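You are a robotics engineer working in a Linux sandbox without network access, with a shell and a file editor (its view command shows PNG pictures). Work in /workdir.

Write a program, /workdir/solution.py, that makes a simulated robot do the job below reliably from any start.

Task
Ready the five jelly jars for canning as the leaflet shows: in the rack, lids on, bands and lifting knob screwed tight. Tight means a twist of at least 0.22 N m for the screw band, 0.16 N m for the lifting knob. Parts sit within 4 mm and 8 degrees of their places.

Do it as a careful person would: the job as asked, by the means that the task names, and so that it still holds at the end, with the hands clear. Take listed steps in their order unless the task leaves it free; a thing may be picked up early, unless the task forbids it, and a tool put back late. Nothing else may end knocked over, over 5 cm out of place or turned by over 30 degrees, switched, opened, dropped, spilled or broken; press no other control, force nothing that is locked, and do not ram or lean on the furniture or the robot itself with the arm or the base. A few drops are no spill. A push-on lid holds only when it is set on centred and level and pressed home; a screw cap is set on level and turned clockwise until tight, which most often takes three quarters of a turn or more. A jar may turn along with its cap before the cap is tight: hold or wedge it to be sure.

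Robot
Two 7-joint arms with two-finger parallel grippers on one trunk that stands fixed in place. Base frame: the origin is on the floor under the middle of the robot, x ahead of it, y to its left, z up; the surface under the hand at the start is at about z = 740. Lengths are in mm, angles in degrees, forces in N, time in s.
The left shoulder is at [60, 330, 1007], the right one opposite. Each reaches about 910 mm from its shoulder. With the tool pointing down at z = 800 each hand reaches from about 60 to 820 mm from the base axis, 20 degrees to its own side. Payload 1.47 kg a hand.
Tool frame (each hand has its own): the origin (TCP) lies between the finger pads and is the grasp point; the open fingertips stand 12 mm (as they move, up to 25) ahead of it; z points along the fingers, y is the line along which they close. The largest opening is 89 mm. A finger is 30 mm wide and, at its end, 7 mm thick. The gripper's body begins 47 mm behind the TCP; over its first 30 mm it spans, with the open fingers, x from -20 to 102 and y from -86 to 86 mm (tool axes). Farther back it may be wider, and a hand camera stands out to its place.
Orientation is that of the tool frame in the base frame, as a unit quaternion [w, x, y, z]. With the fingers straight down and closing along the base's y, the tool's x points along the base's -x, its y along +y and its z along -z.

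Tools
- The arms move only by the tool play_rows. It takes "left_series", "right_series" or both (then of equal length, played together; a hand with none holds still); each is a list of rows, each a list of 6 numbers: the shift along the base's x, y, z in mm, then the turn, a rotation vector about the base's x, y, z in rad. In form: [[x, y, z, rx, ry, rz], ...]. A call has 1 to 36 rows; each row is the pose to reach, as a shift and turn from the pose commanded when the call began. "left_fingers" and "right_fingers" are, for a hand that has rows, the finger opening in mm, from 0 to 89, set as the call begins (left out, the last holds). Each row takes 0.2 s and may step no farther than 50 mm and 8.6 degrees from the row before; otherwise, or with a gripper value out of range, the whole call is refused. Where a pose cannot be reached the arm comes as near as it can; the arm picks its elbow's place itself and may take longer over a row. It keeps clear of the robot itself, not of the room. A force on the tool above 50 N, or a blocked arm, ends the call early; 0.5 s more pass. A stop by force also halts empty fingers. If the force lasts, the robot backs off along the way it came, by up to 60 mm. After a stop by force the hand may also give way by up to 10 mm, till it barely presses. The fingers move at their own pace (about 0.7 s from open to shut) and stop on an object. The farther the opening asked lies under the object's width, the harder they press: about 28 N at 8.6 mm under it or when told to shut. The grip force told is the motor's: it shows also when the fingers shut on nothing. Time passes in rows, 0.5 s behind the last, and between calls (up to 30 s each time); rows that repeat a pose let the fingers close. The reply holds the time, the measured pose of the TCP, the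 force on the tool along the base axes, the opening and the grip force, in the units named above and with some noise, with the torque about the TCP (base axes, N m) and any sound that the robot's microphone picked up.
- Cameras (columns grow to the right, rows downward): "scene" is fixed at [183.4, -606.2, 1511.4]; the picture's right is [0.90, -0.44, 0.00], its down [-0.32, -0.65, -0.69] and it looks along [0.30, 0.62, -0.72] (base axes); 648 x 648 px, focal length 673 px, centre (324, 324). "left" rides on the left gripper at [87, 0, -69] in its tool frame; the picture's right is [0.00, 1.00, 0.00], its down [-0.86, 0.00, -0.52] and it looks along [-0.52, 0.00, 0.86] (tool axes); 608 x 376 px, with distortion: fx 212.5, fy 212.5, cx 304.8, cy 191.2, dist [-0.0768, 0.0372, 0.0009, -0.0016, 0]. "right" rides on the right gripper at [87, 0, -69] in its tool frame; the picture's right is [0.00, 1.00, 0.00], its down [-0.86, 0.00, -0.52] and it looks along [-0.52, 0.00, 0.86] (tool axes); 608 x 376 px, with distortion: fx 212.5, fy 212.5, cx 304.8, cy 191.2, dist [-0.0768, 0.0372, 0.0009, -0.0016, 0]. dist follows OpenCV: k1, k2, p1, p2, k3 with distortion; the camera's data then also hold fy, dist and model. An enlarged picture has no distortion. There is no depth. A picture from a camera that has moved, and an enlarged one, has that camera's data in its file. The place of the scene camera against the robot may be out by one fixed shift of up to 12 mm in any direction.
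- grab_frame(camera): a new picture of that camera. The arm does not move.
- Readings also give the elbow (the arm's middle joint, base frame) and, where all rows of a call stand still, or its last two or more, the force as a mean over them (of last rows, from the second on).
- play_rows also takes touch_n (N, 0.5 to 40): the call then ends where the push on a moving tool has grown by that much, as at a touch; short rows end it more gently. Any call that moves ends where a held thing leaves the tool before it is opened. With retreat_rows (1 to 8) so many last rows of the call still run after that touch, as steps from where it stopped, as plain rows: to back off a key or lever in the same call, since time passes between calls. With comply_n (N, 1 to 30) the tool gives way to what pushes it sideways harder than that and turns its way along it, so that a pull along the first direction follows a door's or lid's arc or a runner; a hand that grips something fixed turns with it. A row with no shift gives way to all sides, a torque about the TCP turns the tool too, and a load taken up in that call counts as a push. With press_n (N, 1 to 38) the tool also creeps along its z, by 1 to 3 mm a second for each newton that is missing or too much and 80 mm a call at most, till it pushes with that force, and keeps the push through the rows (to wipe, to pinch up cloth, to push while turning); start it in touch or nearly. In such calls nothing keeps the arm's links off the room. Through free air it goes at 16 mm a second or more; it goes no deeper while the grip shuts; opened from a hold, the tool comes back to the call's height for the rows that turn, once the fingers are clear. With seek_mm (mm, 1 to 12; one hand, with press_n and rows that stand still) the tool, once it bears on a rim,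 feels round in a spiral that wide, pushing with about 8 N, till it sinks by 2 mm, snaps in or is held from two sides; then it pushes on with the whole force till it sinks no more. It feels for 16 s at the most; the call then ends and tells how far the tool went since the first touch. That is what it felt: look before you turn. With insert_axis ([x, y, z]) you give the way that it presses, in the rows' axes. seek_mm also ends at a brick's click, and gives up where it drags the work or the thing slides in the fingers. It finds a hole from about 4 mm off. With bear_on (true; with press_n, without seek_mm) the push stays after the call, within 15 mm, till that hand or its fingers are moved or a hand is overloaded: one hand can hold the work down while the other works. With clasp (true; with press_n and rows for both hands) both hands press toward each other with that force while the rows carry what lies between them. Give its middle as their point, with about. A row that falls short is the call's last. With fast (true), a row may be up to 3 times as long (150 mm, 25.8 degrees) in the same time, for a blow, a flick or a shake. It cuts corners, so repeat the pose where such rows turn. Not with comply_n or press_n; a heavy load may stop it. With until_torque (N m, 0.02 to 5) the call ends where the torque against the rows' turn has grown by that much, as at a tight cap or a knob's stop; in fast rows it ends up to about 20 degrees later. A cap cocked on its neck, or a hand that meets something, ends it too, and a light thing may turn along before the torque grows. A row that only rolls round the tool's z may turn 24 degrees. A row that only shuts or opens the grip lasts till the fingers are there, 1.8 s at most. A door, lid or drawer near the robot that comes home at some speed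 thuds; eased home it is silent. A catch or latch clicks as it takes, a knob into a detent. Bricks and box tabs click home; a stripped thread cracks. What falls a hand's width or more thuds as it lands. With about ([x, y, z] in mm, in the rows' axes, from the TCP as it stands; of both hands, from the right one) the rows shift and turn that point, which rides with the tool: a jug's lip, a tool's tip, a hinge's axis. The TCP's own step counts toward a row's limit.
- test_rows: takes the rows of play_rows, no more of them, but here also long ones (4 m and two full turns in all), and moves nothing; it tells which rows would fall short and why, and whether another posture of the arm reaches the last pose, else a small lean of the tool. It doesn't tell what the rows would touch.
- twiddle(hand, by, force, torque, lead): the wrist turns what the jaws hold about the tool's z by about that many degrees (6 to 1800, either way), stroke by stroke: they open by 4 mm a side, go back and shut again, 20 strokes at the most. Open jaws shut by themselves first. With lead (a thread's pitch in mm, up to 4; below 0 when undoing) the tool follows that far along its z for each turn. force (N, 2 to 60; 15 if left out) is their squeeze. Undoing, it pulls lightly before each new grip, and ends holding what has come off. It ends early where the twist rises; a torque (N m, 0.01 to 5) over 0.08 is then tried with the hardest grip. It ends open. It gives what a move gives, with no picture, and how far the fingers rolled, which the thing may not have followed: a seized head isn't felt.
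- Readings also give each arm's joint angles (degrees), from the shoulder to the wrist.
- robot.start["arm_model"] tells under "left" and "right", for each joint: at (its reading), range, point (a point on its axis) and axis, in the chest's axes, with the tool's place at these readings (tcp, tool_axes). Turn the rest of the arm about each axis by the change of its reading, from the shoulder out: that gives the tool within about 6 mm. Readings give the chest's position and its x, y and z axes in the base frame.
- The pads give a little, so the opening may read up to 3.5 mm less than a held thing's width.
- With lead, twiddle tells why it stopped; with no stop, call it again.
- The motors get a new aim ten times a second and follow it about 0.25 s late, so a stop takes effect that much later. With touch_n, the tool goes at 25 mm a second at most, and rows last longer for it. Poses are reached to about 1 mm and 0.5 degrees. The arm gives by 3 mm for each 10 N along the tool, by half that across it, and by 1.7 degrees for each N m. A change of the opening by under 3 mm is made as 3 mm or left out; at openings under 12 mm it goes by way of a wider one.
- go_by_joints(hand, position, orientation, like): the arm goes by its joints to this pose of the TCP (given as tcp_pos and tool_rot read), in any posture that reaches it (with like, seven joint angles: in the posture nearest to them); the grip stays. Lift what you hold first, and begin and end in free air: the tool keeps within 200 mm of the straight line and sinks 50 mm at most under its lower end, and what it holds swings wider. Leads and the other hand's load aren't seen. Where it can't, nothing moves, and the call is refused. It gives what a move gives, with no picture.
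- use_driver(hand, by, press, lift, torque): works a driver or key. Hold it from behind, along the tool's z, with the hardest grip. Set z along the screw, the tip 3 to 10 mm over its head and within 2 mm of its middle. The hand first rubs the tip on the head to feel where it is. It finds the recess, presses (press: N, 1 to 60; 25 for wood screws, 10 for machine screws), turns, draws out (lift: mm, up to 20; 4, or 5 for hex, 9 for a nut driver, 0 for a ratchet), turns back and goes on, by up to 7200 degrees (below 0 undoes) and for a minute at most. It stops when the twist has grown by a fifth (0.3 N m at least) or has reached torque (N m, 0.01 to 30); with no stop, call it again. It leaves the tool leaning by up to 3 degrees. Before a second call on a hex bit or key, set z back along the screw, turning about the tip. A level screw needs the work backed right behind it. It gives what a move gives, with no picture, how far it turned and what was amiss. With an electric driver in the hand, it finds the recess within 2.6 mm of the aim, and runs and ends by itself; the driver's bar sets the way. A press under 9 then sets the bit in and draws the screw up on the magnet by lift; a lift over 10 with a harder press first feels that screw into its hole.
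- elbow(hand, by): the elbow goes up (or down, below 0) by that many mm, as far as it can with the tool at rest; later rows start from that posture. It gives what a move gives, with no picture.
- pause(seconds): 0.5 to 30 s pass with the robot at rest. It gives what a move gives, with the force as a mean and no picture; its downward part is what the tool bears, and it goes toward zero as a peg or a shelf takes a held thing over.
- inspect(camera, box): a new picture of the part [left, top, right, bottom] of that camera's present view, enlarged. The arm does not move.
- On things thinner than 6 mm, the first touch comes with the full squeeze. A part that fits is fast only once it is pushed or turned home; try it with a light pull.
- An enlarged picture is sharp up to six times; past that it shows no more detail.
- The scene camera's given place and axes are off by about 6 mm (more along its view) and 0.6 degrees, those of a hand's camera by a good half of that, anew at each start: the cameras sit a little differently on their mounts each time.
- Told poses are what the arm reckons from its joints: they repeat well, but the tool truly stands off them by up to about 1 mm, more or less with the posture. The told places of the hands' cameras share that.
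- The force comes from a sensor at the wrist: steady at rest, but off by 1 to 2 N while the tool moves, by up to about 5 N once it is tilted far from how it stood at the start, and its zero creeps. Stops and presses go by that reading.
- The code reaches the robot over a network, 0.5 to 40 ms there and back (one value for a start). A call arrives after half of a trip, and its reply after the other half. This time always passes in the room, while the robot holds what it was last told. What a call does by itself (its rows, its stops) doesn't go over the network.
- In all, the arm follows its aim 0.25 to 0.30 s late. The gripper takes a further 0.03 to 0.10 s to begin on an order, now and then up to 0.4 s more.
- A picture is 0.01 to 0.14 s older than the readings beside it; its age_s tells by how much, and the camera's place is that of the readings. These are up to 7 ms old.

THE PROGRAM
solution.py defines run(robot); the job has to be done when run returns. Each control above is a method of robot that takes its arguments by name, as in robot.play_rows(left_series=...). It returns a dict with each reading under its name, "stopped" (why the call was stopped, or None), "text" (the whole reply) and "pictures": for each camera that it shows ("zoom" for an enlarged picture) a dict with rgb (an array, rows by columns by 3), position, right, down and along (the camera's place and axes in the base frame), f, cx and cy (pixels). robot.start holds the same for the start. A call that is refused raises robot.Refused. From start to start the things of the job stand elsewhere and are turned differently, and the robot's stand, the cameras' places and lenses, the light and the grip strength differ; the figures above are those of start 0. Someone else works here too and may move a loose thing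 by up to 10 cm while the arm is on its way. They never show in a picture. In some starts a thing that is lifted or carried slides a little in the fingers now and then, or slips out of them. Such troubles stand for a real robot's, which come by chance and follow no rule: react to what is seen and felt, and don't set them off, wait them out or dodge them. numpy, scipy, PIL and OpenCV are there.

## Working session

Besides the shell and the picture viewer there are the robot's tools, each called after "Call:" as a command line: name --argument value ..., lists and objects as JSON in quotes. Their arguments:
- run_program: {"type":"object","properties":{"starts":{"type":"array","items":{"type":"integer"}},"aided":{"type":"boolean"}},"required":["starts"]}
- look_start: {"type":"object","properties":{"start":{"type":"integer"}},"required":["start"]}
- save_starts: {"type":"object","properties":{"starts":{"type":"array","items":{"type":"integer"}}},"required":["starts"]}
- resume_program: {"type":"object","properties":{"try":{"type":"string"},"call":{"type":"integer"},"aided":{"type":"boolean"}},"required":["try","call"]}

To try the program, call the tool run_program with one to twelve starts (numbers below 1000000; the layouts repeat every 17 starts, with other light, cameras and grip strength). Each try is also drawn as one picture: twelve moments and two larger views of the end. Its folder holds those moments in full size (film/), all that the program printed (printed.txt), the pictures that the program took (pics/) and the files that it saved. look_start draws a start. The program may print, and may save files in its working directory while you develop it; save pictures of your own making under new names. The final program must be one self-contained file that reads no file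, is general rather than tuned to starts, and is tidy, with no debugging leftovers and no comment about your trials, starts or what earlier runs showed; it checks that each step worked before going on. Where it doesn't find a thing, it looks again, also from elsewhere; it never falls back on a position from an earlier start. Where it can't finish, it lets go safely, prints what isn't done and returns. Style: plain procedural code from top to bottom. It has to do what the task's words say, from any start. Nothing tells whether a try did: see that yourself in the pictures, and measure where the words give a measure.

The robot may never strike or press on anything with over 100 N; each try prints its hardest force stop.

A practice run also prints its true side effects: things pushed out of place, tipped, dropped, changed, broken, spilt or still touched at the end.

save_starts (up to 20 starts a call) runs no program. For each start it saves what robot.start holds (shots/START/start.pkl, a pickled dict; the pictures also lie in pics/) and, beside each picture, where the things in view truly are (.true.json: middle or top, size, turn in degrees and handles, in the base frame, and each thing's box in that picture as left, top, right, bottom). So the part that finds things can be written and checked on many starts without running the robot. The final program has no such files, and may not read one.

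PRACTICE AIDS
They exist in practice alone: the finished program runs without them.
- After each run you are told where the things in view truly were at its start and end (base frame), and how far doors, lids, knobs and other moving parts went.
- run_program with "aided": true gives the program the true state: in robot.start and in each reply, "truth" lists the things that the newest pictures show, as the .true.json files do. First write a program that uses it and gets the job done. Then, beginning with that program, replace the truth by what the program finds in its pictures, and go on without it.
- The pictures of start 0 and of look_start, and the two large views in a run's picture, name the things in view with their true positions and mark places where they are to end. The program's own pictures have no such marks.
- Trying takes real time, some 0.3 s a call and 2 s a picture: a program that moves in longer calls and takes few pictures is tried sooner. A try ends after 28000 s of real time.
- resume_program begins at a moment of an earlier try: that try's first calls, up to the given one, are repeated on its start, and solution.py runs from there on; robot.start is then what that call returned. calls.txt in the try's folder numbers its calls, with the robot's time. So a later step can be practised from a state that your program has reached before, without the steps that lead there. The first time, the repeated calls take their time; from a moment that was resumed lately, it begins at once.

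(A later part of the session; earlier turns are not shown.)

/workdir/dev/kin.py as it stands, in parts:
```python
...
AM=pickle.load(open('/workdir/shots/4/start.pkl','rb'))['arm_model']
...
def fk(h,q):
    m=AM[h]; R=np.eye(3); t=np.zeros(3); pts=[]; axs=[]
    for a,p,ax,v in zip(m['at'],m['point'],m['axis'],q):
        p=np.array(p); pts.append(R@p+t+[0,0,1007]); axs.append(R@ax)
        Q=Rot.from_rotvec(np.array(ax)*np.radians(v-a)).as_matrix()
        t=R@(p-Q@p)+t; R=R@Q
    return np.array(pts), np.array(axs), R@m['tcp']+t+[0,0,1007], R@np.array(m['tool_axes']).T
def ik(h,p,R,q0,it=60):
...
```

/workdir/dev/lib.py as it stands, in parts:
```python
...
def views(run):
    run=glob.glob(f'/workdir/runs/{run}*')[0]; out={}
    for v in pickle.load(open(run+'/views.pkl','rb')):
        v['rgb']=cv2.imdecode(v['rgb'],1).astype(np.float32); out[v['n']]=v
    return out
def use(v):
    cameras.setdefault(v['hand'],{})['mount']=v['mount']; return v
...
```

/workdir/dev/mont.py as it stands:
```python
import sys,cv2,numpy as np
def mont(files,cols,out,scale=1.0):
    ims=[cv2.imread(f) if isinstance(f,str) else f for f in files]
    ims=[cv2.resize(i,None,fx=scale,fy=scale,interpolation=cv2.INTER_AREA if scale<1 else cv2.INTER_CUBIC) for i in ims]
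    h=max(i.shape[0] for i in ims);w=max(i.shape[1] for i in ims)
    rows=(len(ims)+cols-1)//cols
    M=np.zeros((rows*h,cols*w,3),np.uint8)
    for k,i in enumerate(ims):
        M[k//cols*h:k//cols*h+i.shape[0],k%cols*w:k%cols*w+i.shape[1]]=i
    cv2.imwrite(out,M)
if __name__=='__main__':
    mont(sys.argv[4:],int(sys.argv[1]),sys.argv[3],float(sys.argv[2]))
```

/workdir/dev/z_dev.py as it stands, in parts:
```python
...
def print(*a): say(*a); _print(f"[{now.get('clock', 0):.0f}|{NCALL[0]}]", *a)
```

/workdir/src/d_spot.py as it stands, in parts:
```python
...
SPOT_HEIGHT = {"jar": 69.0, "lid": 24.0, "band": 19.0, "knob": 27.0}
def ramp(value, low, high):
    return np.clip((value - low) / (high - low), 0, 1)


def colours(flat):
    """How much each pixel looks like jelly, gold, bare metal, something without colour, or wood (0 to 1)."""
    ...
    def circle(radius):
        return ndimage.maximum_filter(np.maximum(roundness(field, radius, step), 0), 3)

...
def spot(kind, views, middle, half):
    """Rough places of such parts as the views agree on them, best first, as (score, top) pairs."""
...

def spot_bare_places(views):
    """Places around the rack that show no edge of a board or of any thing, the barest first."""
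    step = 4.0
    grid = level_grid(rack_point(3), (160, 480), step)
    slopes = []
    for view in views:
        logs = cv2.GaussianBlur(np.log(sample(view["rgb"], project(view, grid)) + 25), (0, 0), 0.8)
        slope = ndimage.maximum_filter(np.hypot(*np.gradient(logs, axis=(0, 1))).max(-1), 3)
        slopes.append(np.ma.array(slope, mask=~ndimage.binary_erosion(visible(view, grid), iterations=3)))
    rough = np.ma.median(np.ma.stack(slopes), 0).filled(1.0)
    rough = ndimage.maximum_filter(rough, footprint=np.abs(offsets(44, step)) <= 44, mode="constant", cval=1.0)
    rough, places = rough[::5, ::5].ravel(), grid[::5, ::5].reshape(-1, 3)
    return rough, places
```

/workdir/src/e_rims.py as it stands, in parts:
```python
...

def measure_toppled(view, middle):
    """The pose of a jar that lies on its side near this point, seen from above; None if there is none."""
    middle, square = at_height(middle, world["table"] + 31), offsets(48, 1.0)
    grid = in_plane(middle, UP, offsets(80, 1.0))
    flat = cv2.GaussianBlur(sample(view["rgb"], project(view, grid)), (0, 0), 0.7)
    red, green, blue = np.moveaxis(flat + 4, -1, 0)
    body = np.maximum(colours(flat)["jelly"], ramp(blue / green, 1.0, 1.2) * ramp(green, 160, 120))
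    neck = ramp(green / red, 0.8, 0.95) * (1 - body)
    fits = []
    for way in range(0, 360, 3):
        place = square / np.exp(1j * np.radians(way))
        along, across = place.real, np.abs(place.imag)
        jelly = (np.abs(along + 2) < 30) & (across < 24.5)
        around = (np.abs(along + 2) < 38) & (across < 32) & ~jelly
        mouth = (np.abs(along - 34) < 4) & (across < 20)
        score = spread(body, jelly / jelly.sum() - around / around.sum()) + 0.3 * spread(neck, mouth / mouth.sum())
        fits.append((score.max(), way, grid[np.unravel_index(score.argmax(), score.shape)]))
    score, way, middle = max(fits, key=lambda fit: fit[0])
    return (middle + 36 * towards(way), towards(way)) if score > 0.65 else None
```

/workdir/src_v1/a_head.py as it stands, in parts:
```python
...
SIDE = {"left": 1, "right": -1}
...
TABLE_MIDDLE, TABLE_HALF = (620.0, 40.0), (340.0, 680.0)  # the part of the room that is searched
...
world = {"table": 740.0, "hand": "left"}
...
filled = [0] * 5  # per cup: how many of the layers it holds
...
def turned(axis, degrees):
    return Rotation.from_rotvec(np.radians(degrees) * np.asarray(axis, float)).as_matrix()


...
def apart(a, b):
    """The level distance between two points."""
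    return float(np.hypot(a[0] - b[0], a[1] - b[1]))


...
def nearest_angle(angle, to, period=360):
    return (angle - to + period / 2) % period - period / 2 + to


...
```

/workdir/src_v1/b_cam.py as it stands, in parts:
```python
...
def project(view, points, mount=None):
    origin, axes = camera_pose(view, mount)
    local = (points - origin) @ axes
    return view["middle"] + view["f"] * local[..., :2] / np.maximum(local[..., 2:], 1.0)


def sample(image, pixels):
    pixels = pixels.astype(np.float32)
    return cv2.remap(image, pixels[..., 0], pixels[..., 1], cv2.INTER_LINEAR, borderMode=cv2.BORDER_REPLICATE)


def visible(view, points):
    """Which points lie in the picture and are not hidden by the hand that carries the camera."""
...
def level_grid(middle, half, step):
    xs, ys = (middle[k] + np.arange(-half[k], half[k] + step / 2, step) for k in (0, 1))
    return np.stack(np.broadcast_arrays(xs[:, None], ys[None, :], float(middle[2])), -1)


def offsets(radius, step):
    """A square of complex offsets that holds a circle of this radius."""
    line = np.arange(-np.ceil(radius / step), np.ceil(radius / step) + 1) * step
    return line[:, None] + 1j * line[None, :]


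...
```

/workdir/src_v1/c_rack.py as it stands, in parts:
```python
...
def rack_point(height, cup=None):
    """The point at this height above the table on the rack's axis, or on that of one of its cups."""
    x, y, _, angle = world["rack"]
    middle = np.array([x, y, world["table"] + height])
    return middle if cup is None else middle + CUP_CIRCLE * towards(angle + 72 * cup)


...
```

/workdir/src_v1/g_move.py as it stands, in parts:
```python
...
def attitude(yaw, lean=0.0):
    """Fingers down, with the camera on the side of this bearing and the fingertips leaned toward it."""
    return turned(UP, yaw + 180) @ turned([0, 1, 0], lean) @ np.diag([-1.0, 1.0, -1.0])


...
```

View /workdir/tmp/m.png

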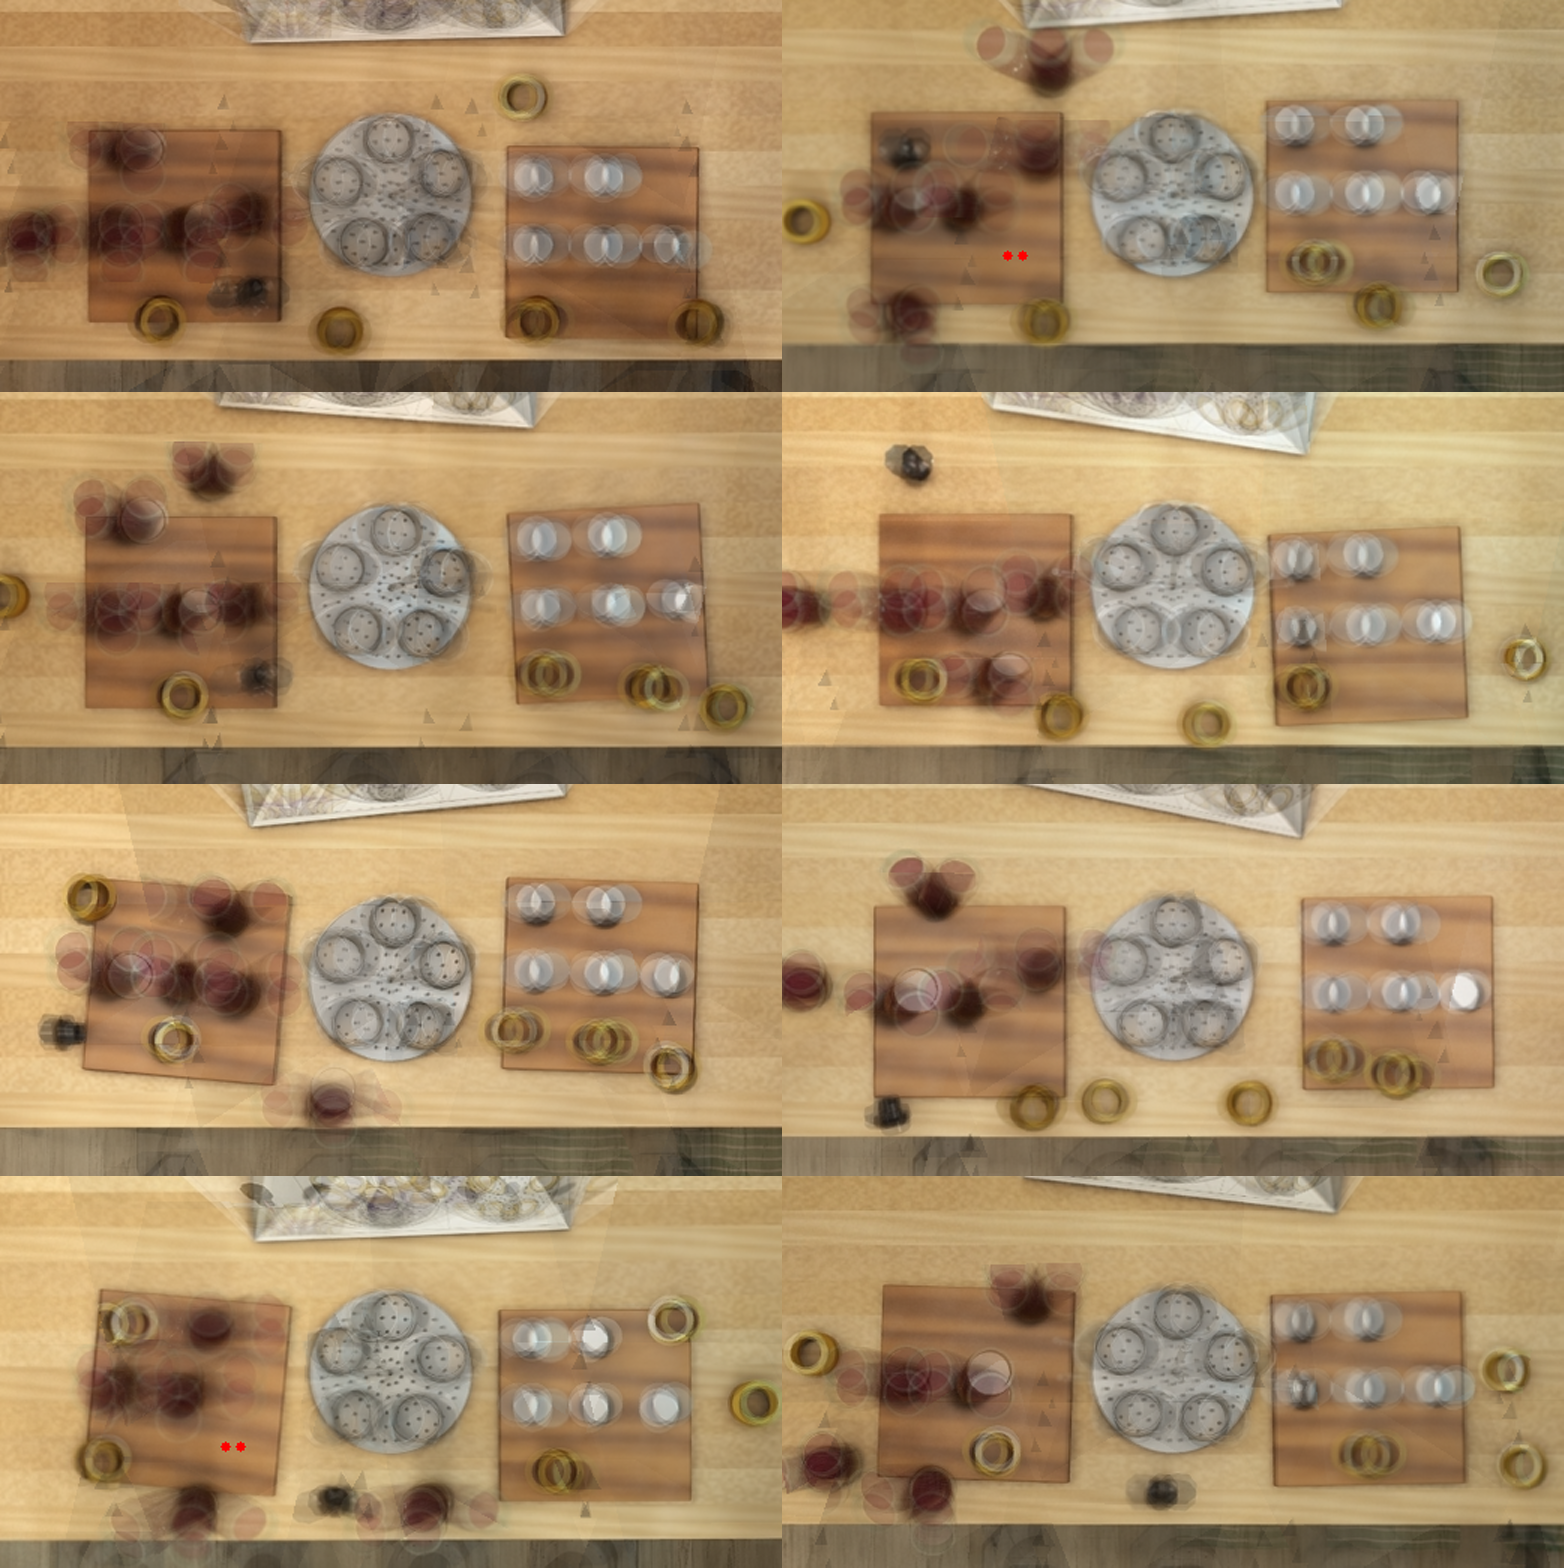

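```bash
cd /workdir; python - <<'E'
import re
s=open('src/d_spot.py').read()
s=s[:s.index('def spot_bare_places')]+'''def spot_bare_places(views):
    """Places around the rack that show only wood, and no edge of the table, of a board or of any thing."""
    step = 4.0
    grid = level_grid(rack_point(3), (200, 560), step)
    slopes = []
    for view in views:
        flat = sample(view["rgb"], project(view, grid))
        logs = cv2.GaussianBlur(np.log(flat + 25), (0, 0), 0.8)
        slope = np.hypot(*np.gradient(logs, axis=(0, 1))).max(-1) + (colours(flat)["plain"] > 0.9)
        hidden = ~ndimage.binary_erosion(visible(view, grid), iterations=3)
        slopes.append(np.ma.array(ndimage.maximum_filter(slope, 3), mask=hidden))
    rough = np.ma.median(np.ma.stack(slopes), 0).filled(1.0)
    rough = ndimage.maximum_filter(rough, footprint=np.abs(offsets(32, step)) <= 32, mode="constant", cval=1.0)
    return rough[::5, ::5].ravel(), grid[::5, ::5].reshape(-1, 3)
'''
open('src/d_spot.py','w').write(s)
E
cat > dev/t_bare.py <<'E'
from lib import *
ims=[]
for run in ('031_start35','031_start37','031_start40','031_start47','031_start41','031_start42'):
    V=views(run); ks=sorted(V)
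    wide=[k for k in ks if V[k]['P'] is None and abs(V[k]['tcp'][2]-985)<4]
    W=[V[k] for k in wide[-12:]]; print(wide[-12:])
    for k in ks[40:]: use(V[k])
    T=[t for k in ks for t in (V[k]['truth'] or []) if 'rack' in t['name']][0]
    world['rack']=np.r_[T['centre'][:2],746,0]
    rough,places=spot_bare_places(W)
    grid=level_grid(rack_point(3),(240,580),2.0)
    num=0;den=1e-3
    for v in W:
        s=visible(v,grid)[...,None]; num=num+s*sample(v['rgb'],project(v,grid)); den=den+s
    im=np.ascontiguousarray((num/den).astype(np.uint8)[...,::-1])
    for r,p in zip(rough,places):
        c=(0,255,0) if r<.04 else (0,255,255) if r<.06 else (0,0,255) if r<.08 else (255,0,0) if r<.1 else None
        if c: cv2.circle(im,(int((p[1]-grid[0,0,1])/2),int((p[0]-grid[0,0,0])/2)),2,c,-1)
    ims.append(im[::-1,::-1]); print(run,np.sort(rough)[[0,10,30,60,100]].round(3))
mont(ims,2,'/workdir/tmp/m.png',1.3)
E
python dev/t_bare.py; python -c "
import sys; sys.path.insert(0,'dev')
from kin import *
print(AM['left']['range'], AM['right']['range'])"
```

```text
[185, 186, 188, 189, 191, 192, 194, 195, 197, 198, 200, 201]
031_start35 [0.033 0.037 0.042 0.049 0.056]
[100, 101, 103, 104, 106, 107, 109, 110, 112, 113, 115, 116]
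031_start37 [0.028 0.038 0.049 0.057 0.073]
[153, 154, 156, 157, 159, 160, 162, 163, 165, 166, 168, 169]
031_start40 [0.027 0.032 0.042 0.051 0.062]
[468, 469, 471, 472, 474, 475, 477, 478, 480, 481, 483, 484]
031_start47 [0.025 0.033 0.037 0.046 0.054]
[1350, 1351, 1353, 1354, 1356, 1357, 1359, 1360, 1362, 1363, 1365, 1366]
031_start41 [0.025 0.032 0.034 0.039 0.046]
[674, 675, 677, 678, 680, 681, 683, 684, 686, 687, 689, 690]
031_start42 [0.022 0.029 0.034 0.037 0.042]
[[-175.0, 175.0], [-116.0, 118.0], [-175.0, 175.0], [-3.0, 181.0], [-175.0, 175.0], [-95.0, 178.0], [-175.0, 175.0]] [[-175.0, 175.0], [-116.0, 118.0], [-175.0, 175.0], [-3.0, 181.0], [-175.0, 175.0], [-95.0, 178.0], [-175.0, 175.0]]
```

View /workdir/tmp/m.png

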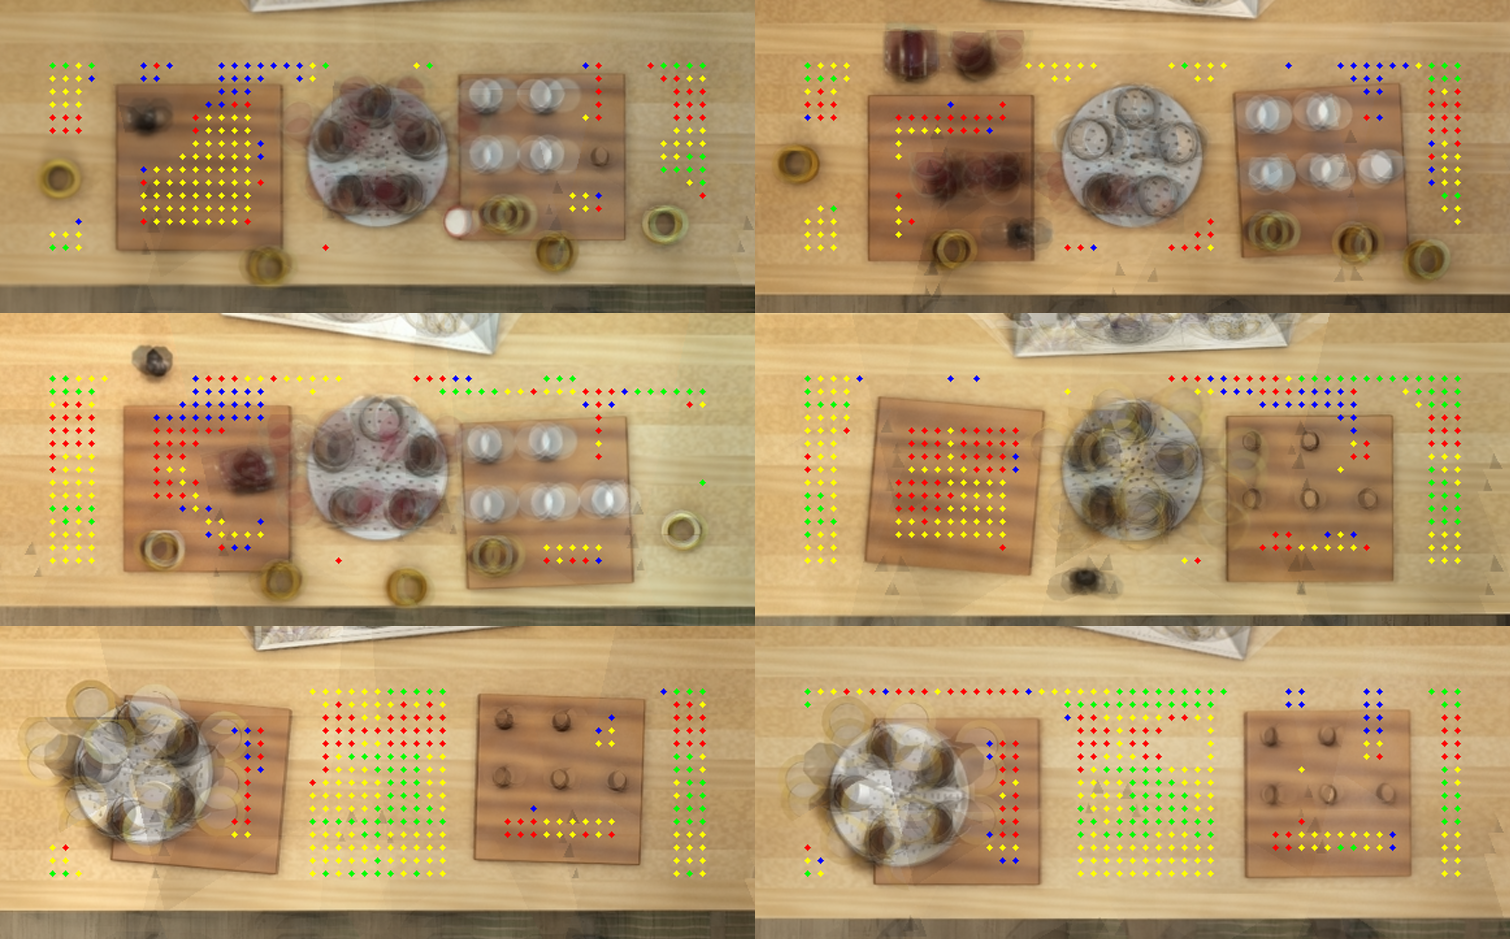

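```bash
cd /workdir; python - <<'E'
s=open('src/d_spot.py').read()
s=s.replace('''    return rough[::5, ::5].ravel(), grid[::5, ::5].reshape(-1, 3)
''','''    rough, places = rough[::5, ::5].ravel(), grid[::5, ::5].reshape(-1, 3)
    return places[rough < max(0.065, np.percentile(rough, 4))]
''')
open('src/d_spot.py','w').write(s)
s=open('src/e_rims.py').read()
s=s.replace('''    body = np.maximum(colours(flat)["jelly"], ramp(blue / green, 1.0, 1.2) * ramp(green, 160, 120))
''','''    body = ramp(blue / green, 0.8, 0.95) * ramp(green / np.median(green), 0.85, 0.65)
''')
open('src/e_rims.py','w').write(s)
E
cat > dev/t_up3.py <<'E'
from lib import *
import lib,inspect
src=open('/workdir/src/e_rims.py').read(); src=src[src.index('def measure_toppled'):].replace("    return (middle + 36","    print(round(score,2),way,middle.round(1),'flip',round(max(f[0] for f in fits if abs(nearest_angle(f[1]-way,0))>90),2)); global B; B=np.hstack([np.dstack([body,neck,0*neck])*255,flat[...,::-1]])\n    return (middle + 36"); exec(src)
J=views('031_start37'); K=views('031_start40'); world['table']=740; ims=[]
for v,m in [(J[n],(768,420,0)) for n in (177,179,181,183)]+[(K[n],(704,345,0)) for n in (172,174,176,178,180,218)]+[(K[48],(680,410,0)),(J[66],(701,419,0))]:
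    t=[t for t in v['truth'] if 'jar' in t['name'] and apart(t['centre'],m)<40]; print([(x['centre'],x['yaw'],x['tilt']) for x in t],end=' ')
    measure_toppled(use(v),np.array(m,float)); ims.append(cv2.resize((B).astype(np.uint8),(480,240)))
mont(ims,3,'/workdir/tmp/m.png',1)
E
python dev/t_up3.py
```

```text
[([765.0, 418.0, 768.0], 90.0, 90)] 0.8 357 [759. 417. 771.] flip 0.52
[([765.0, 418.0, 768.0], 90.0, 90)] 0.91 0 [764. 416. 771.] flip 0.63
[([765.0, 418.0, 768.0], 90.0, 90)] 0.85 0 [763. 416. 771.] flip 0.56
[([765.0, 418.0, 768.0], 90.0, 90)] 0.78 357 [758. 418. 771.] flip 0.51
[([703.0, 335.0, 775.0], -169.0, 90)] 0.94 282 [699. 335. 771.] flip 0.65
[([703.0, 335.0, 775.0], -169.0, 90)] 0.9 282 [701. 335. 771.] flip 0.62
[([703.0, 335.0, 775.0], -169.0, 90)] 0.93 282 [703. 336. 771.] flip 0.65
[([703.0, 335.0, 775.0], -169.0, 90)] 0.91 285 [700. 334. 771.] flip 0.63
[([703.0, 335.0, 775.0], -169.0, 90)] 0.54 282 [700. 322. 771.] flip 0.3
[([703.0, 335.0, 775.0], -169.0, 90)] 0.55 282 [700. 322. 771.] flip 0.31
[([680.0, 410.0, 783.0], -90.0, 0)] 0.79 276 [649. 449. 771.] flip 0.7
[([701.0, 419.0, 783.0], -180.0, 0)] 0.77 144 [680. 413. 771.] flip 0.73
```

View /workdir/tmp/m.png

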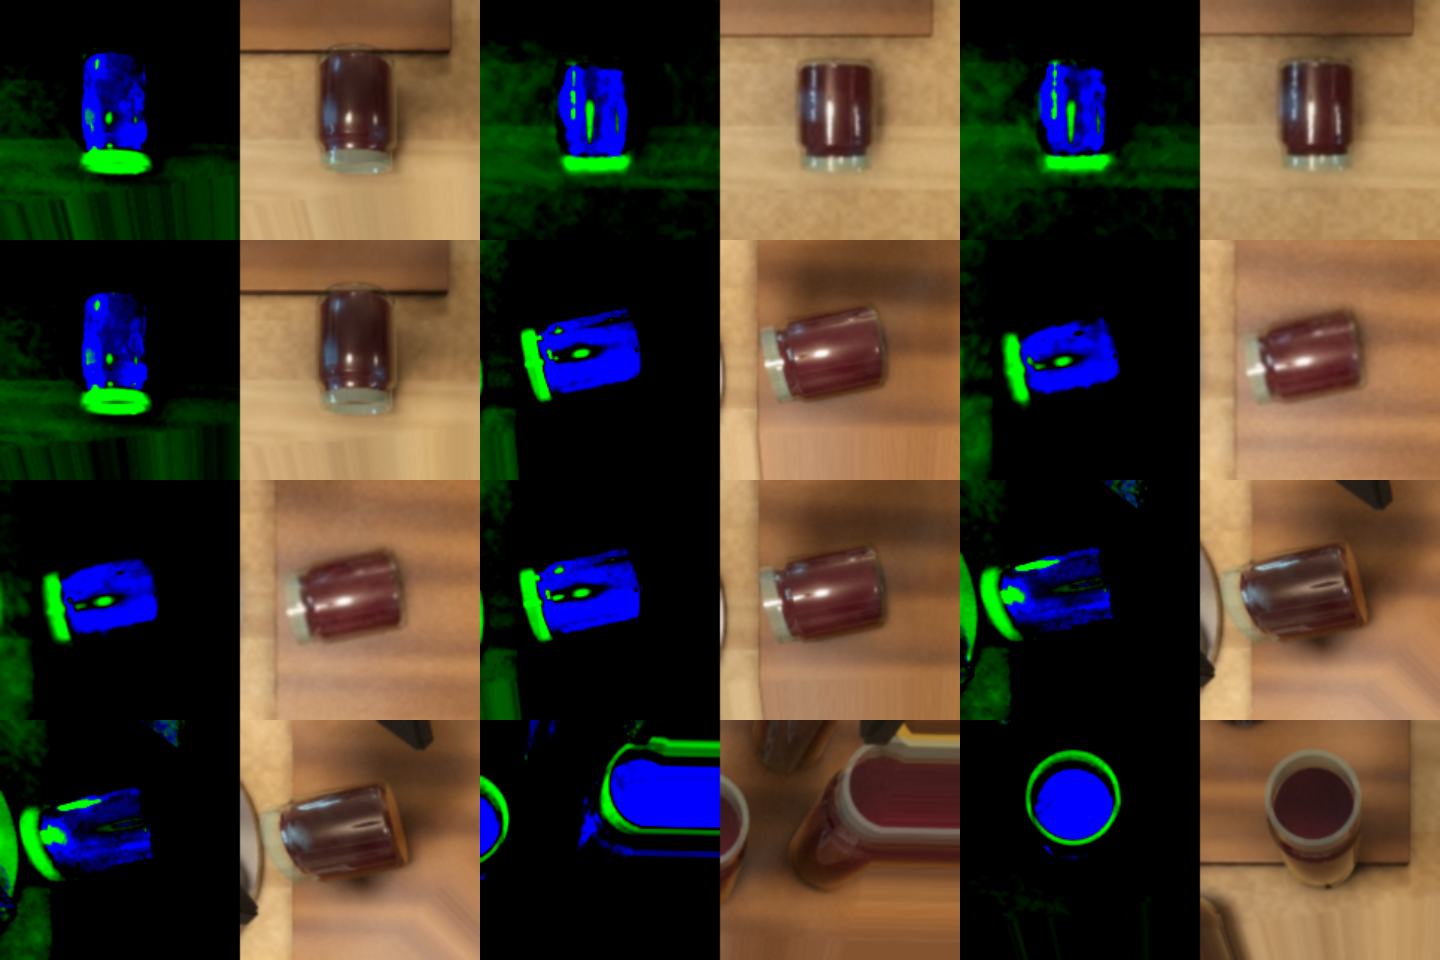

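```bash
cd /workdir; cat > tmp/t.py <<'E'
import sys; sys.path.insert(0,'dev')
from lib import *
import kin
rng=np.random.default_rng(0)
for h in SIDE:
  lo,hi=np.array(kin.AM[h]['range']).T
  for yaw in (-45,45,135,-135):
    R=turned([1,0,0],-90*SIDE[h])@attitude(yaw)
    out=[]
    for mid in ([521,-84,950],[650,-30,950],[575,112,950],[650,-130,950]):
      for back,up in ((18,0),(100,90)):
        p=np.array(mid)+[0,SIDE[h]*back,up]
        q,e=kin.ik(h,p,R,[-10,42,25,100,80,70,0],150)
        P=kin.fk(h,q)[0]
        out.append((q.round(0),round(e),round(np.minimum(q-lo,hi-q).min()),P[3].round(0)))
    print(h,yaw,'cam',R[:,0].round(1),out[0],out[3][0],[o[1:3] for o in out])
E
python tmp/t.py
```

```text
left -45 cam [ 0.7 -0.   0.7] (array([ -10.,   32.,   34.,  116.,   97.,   65., -103.]), 0, 65, array([ 253.,  335., 1233.])) [-19.  36.  28.  93.  79.  77. -80.] [(0, 65), (0, 59), (0, 70), (0, 82), (0, 70), (0, 74), (0, 65), (0, 79)]
left 45 cam [ 0.7  0.  -0.7] (array([-10.,  32.,  34., 116.,  97.,  65., -13.]), 0, 65, array([ 253.,  334., 1234.])) [-17.  36.  25.  93.  80.  79.  10.] [(0, 65), (0, 59), (0, 71), (0, 82), (0, 70), (0, 74), (0, 65), (0, 79)]
left 135 cam [-0.7  0.  -0.7] (array([ -8.,  31.,  32., 116.,  98.,  66.,  77.]), 0, 65, array([ 251.,  329., 1235.])) [-15.  35.  22.  92.  82.  80. 100.] [(0, 65), (0, 59), (0, 72), (0, 75), (0, 70), (0, 74), (0, 66), (0, 75)]
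left -135 cam [-0.7 -0.   0.7] (array([ -7.,  31.,  31., 116.,  98.,  67., 167.]), 0, 8, array([ 250.,  327., 1236.])) [ -1.  34.   4.  92.  89.  87. 175.] [(0, 8), (15, 0), (21, 0), (49, 0), (0, 1), (27, 0), (25, 0), (51, 0)]
right -45 cam [ 0.7 -0.  -0.7] (array([-25.,  25.,  25., 123.,  82.,  83., -11.]), 0, 58, array([ 222., -382., 1251.])) [-22.  36.  23.  92.  77.  85.  10.] [(0, 58), (0, 60), (0, 73), (0, 82), (0, 77), (0, 72), (0, 73), (0, 79)]
right 45 cam [0.7 0.  0.7] (array([ -27.,   26.,   27.,  123.,   82.,   82., -101.]), 0, 58, array([ 222., -385., 1250.])) [-24.  36.  26.  92.  76.  84. -79.] [(0, 58), (0, 60), (0, 72), (0, 82), (0, 77), (0, 72), (0, 72), (0, 79)]
right 135 cam [-0.7  0.   0.7] (array([-19.,  24.,  18., 123.,  84.,  85., 169.]), 0, 6, array([ 223., -370., 1253.])) [ -1.  34.  -5.  92.  89.  96. 175.] [(0, 6), (16, 0), (20, 0), (49, 0), (0, 2), (26, 0), (20, 0), (52, 0)]
right -135 cam [-0.7 -0.  -0.7] (array([-22.,  25.,  21., 123.,  83.,  84.,  79.]), 0, 58, array([ 223., -375., 1252.])) [-19.  35.  19.  92.  79.  87. 100.] [(0, 58), (0, 60), (0, 73), (0, 75), (0, 78), (0, 72), (0, 74), (0, 74)]
```

```bash
cd /workdir; cat > tmp/t.py <<'E'
import sys; sys.path.insert(0,'dev')
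from lib import *
for run,kind,hs in (('031_start35','lid',(24,15,6)),('031_start37','jar',(69,55,42)),('031_start40','jar',(69,55,42)),('031_start47','band',(19,12))):
    V=views(run); ks=sorted(V)
    wide=[k for k in ks if V[k]['P'] is None and abs(V[k]['tcp'][2]-985)<4]
    W=[V[k] for k in wide[12:24]]; print(run,wide[12:24])
    for k in ks[40:]: use(V[k])
    T={tuple(t['centre']):t['tilt'] for v in W for t in v['truth'] if t['name'].endswith(kind)}; print(T)
    for h in hs:
        SPOT_HEIGHT[kind]=h
        print(h,[(round(float(s),2),p[:2].astype(int).tolist()) for s,p in spot(kind,W,TABLE_MIDDLE,TABLE_HALF)[:8]])
E
python tmp/t.py
```

```text
031_start35 [185, 186, 188, 189, 191, 192, 194, 195, 197, 198, 200, 201]
{(695.0, -129.0, 763.0): 0, (695.0, -217.0, 763.0): 0, (596.0, -89.0, 749.0): 163, (783.0, -129.0, 763.0): 0, (783.0, -217.0, 763.0): 0}
24 [(0.82, [696, -218]), (0.81, [784, -218]), (0.8, [696, -130]), (0.79, [784, -130]), (0.32, [596, -88]), (0.17, [748, 386]), (0.12, [926, 208]), (0.1, [612, -150])]
15 [(0.73, [698, -216]), (0.66, [788, -216]), (0.59, [698, -126]), (0.59, [786, -126]), (0.44, [596, -88]), (0.15, [750, 388]), (0.12, [932, 208]), (0.1, [778, 0])]
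6 [(0.5, [596, -90]), (0.5, [700, -222]), (0.46, [790, -220]), (0.44, [790, -130]), (0.42, [700, -130]), (0.12, [752, 384]), (0.11, [666, 120]), (0.09, [684, -50])]
031_start37 [100, 101, 103, 104, 106, 107, 109, 110, 112, 113, 115, 116]
{(557.0, 127.0, 782.0): 0, (580.0, 360.0, 783.0): 0, (758.0, 317.0, 776.0): 0, (765.0, 418.0, 768.0): 90, (590.0, 273.0, 783.0): 0}
69 [(1.05, [580, 360]), (1.01, [756, 318]), (0.94, [556, 128]), (0.83, [588, 274]), (0.28, [762, 430])]
55 [(0.91, [760, 316]), (0.74, [582, 362]), (0.61, [558, 120]), (0.55, [588, 274]), (0.31, [766, 424])]
42 [(0.63, [766, 320]), (0.59, [584, 372]), (0.57, [558, 114]), (0.45, [586, 276]), (0.44, [772, 418])]
031_start40 [153, 154, 156, 157, 159, 160, 162, 163, 165, 166, 168, 169]
{(653.0, 194.0, 782.0): 0, (703.0, 335.0, 775.0): 90, (649.0, 108.0, 782.0): 0, (736.0, 217.0, 782.0): 0, (729.0, 78.0, 782.0): 0}
69 [(1.05, [730, 78]), (1.01, [650, 108]), (0.64, [652, 194]), (0.56, [734, 218]), (0.35, [698, 342])]
55 [(0.78, [736, 76]), (0.74, [654, 104]), (0.36, [742, 210]), (0.35, [654, 204]), (0.34, [700, 346])]
42 [(0.65, [654, 92]), (0.58, [738, 62]), (0.31, [704, 350]), (0.29, [650, 188]), (0.29, [750, 214])]
031_start47 [374, 375, 377, 378, 380, 381, 383, 384, 386, 387, 389, 390]
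{}
19 [(0.54, [692, 362]), (0.13, [604, 46]), (0.12, [604, -58]), (0.11, [578, -130]), (0.11, [498, 10]), (0.1, [766, 94]), (0.07, [518, -78]), (0.07, [860, -86])]
12 [(0.66, [692, 364]), (0.14, [620, 40]), (0.12, [604, -58]), (0.1, [578, -132]), (0.09, [496, 12]), (0.09, [770, 90]), (0.08, [872, -78]), (0.07, [496, -90])]
```

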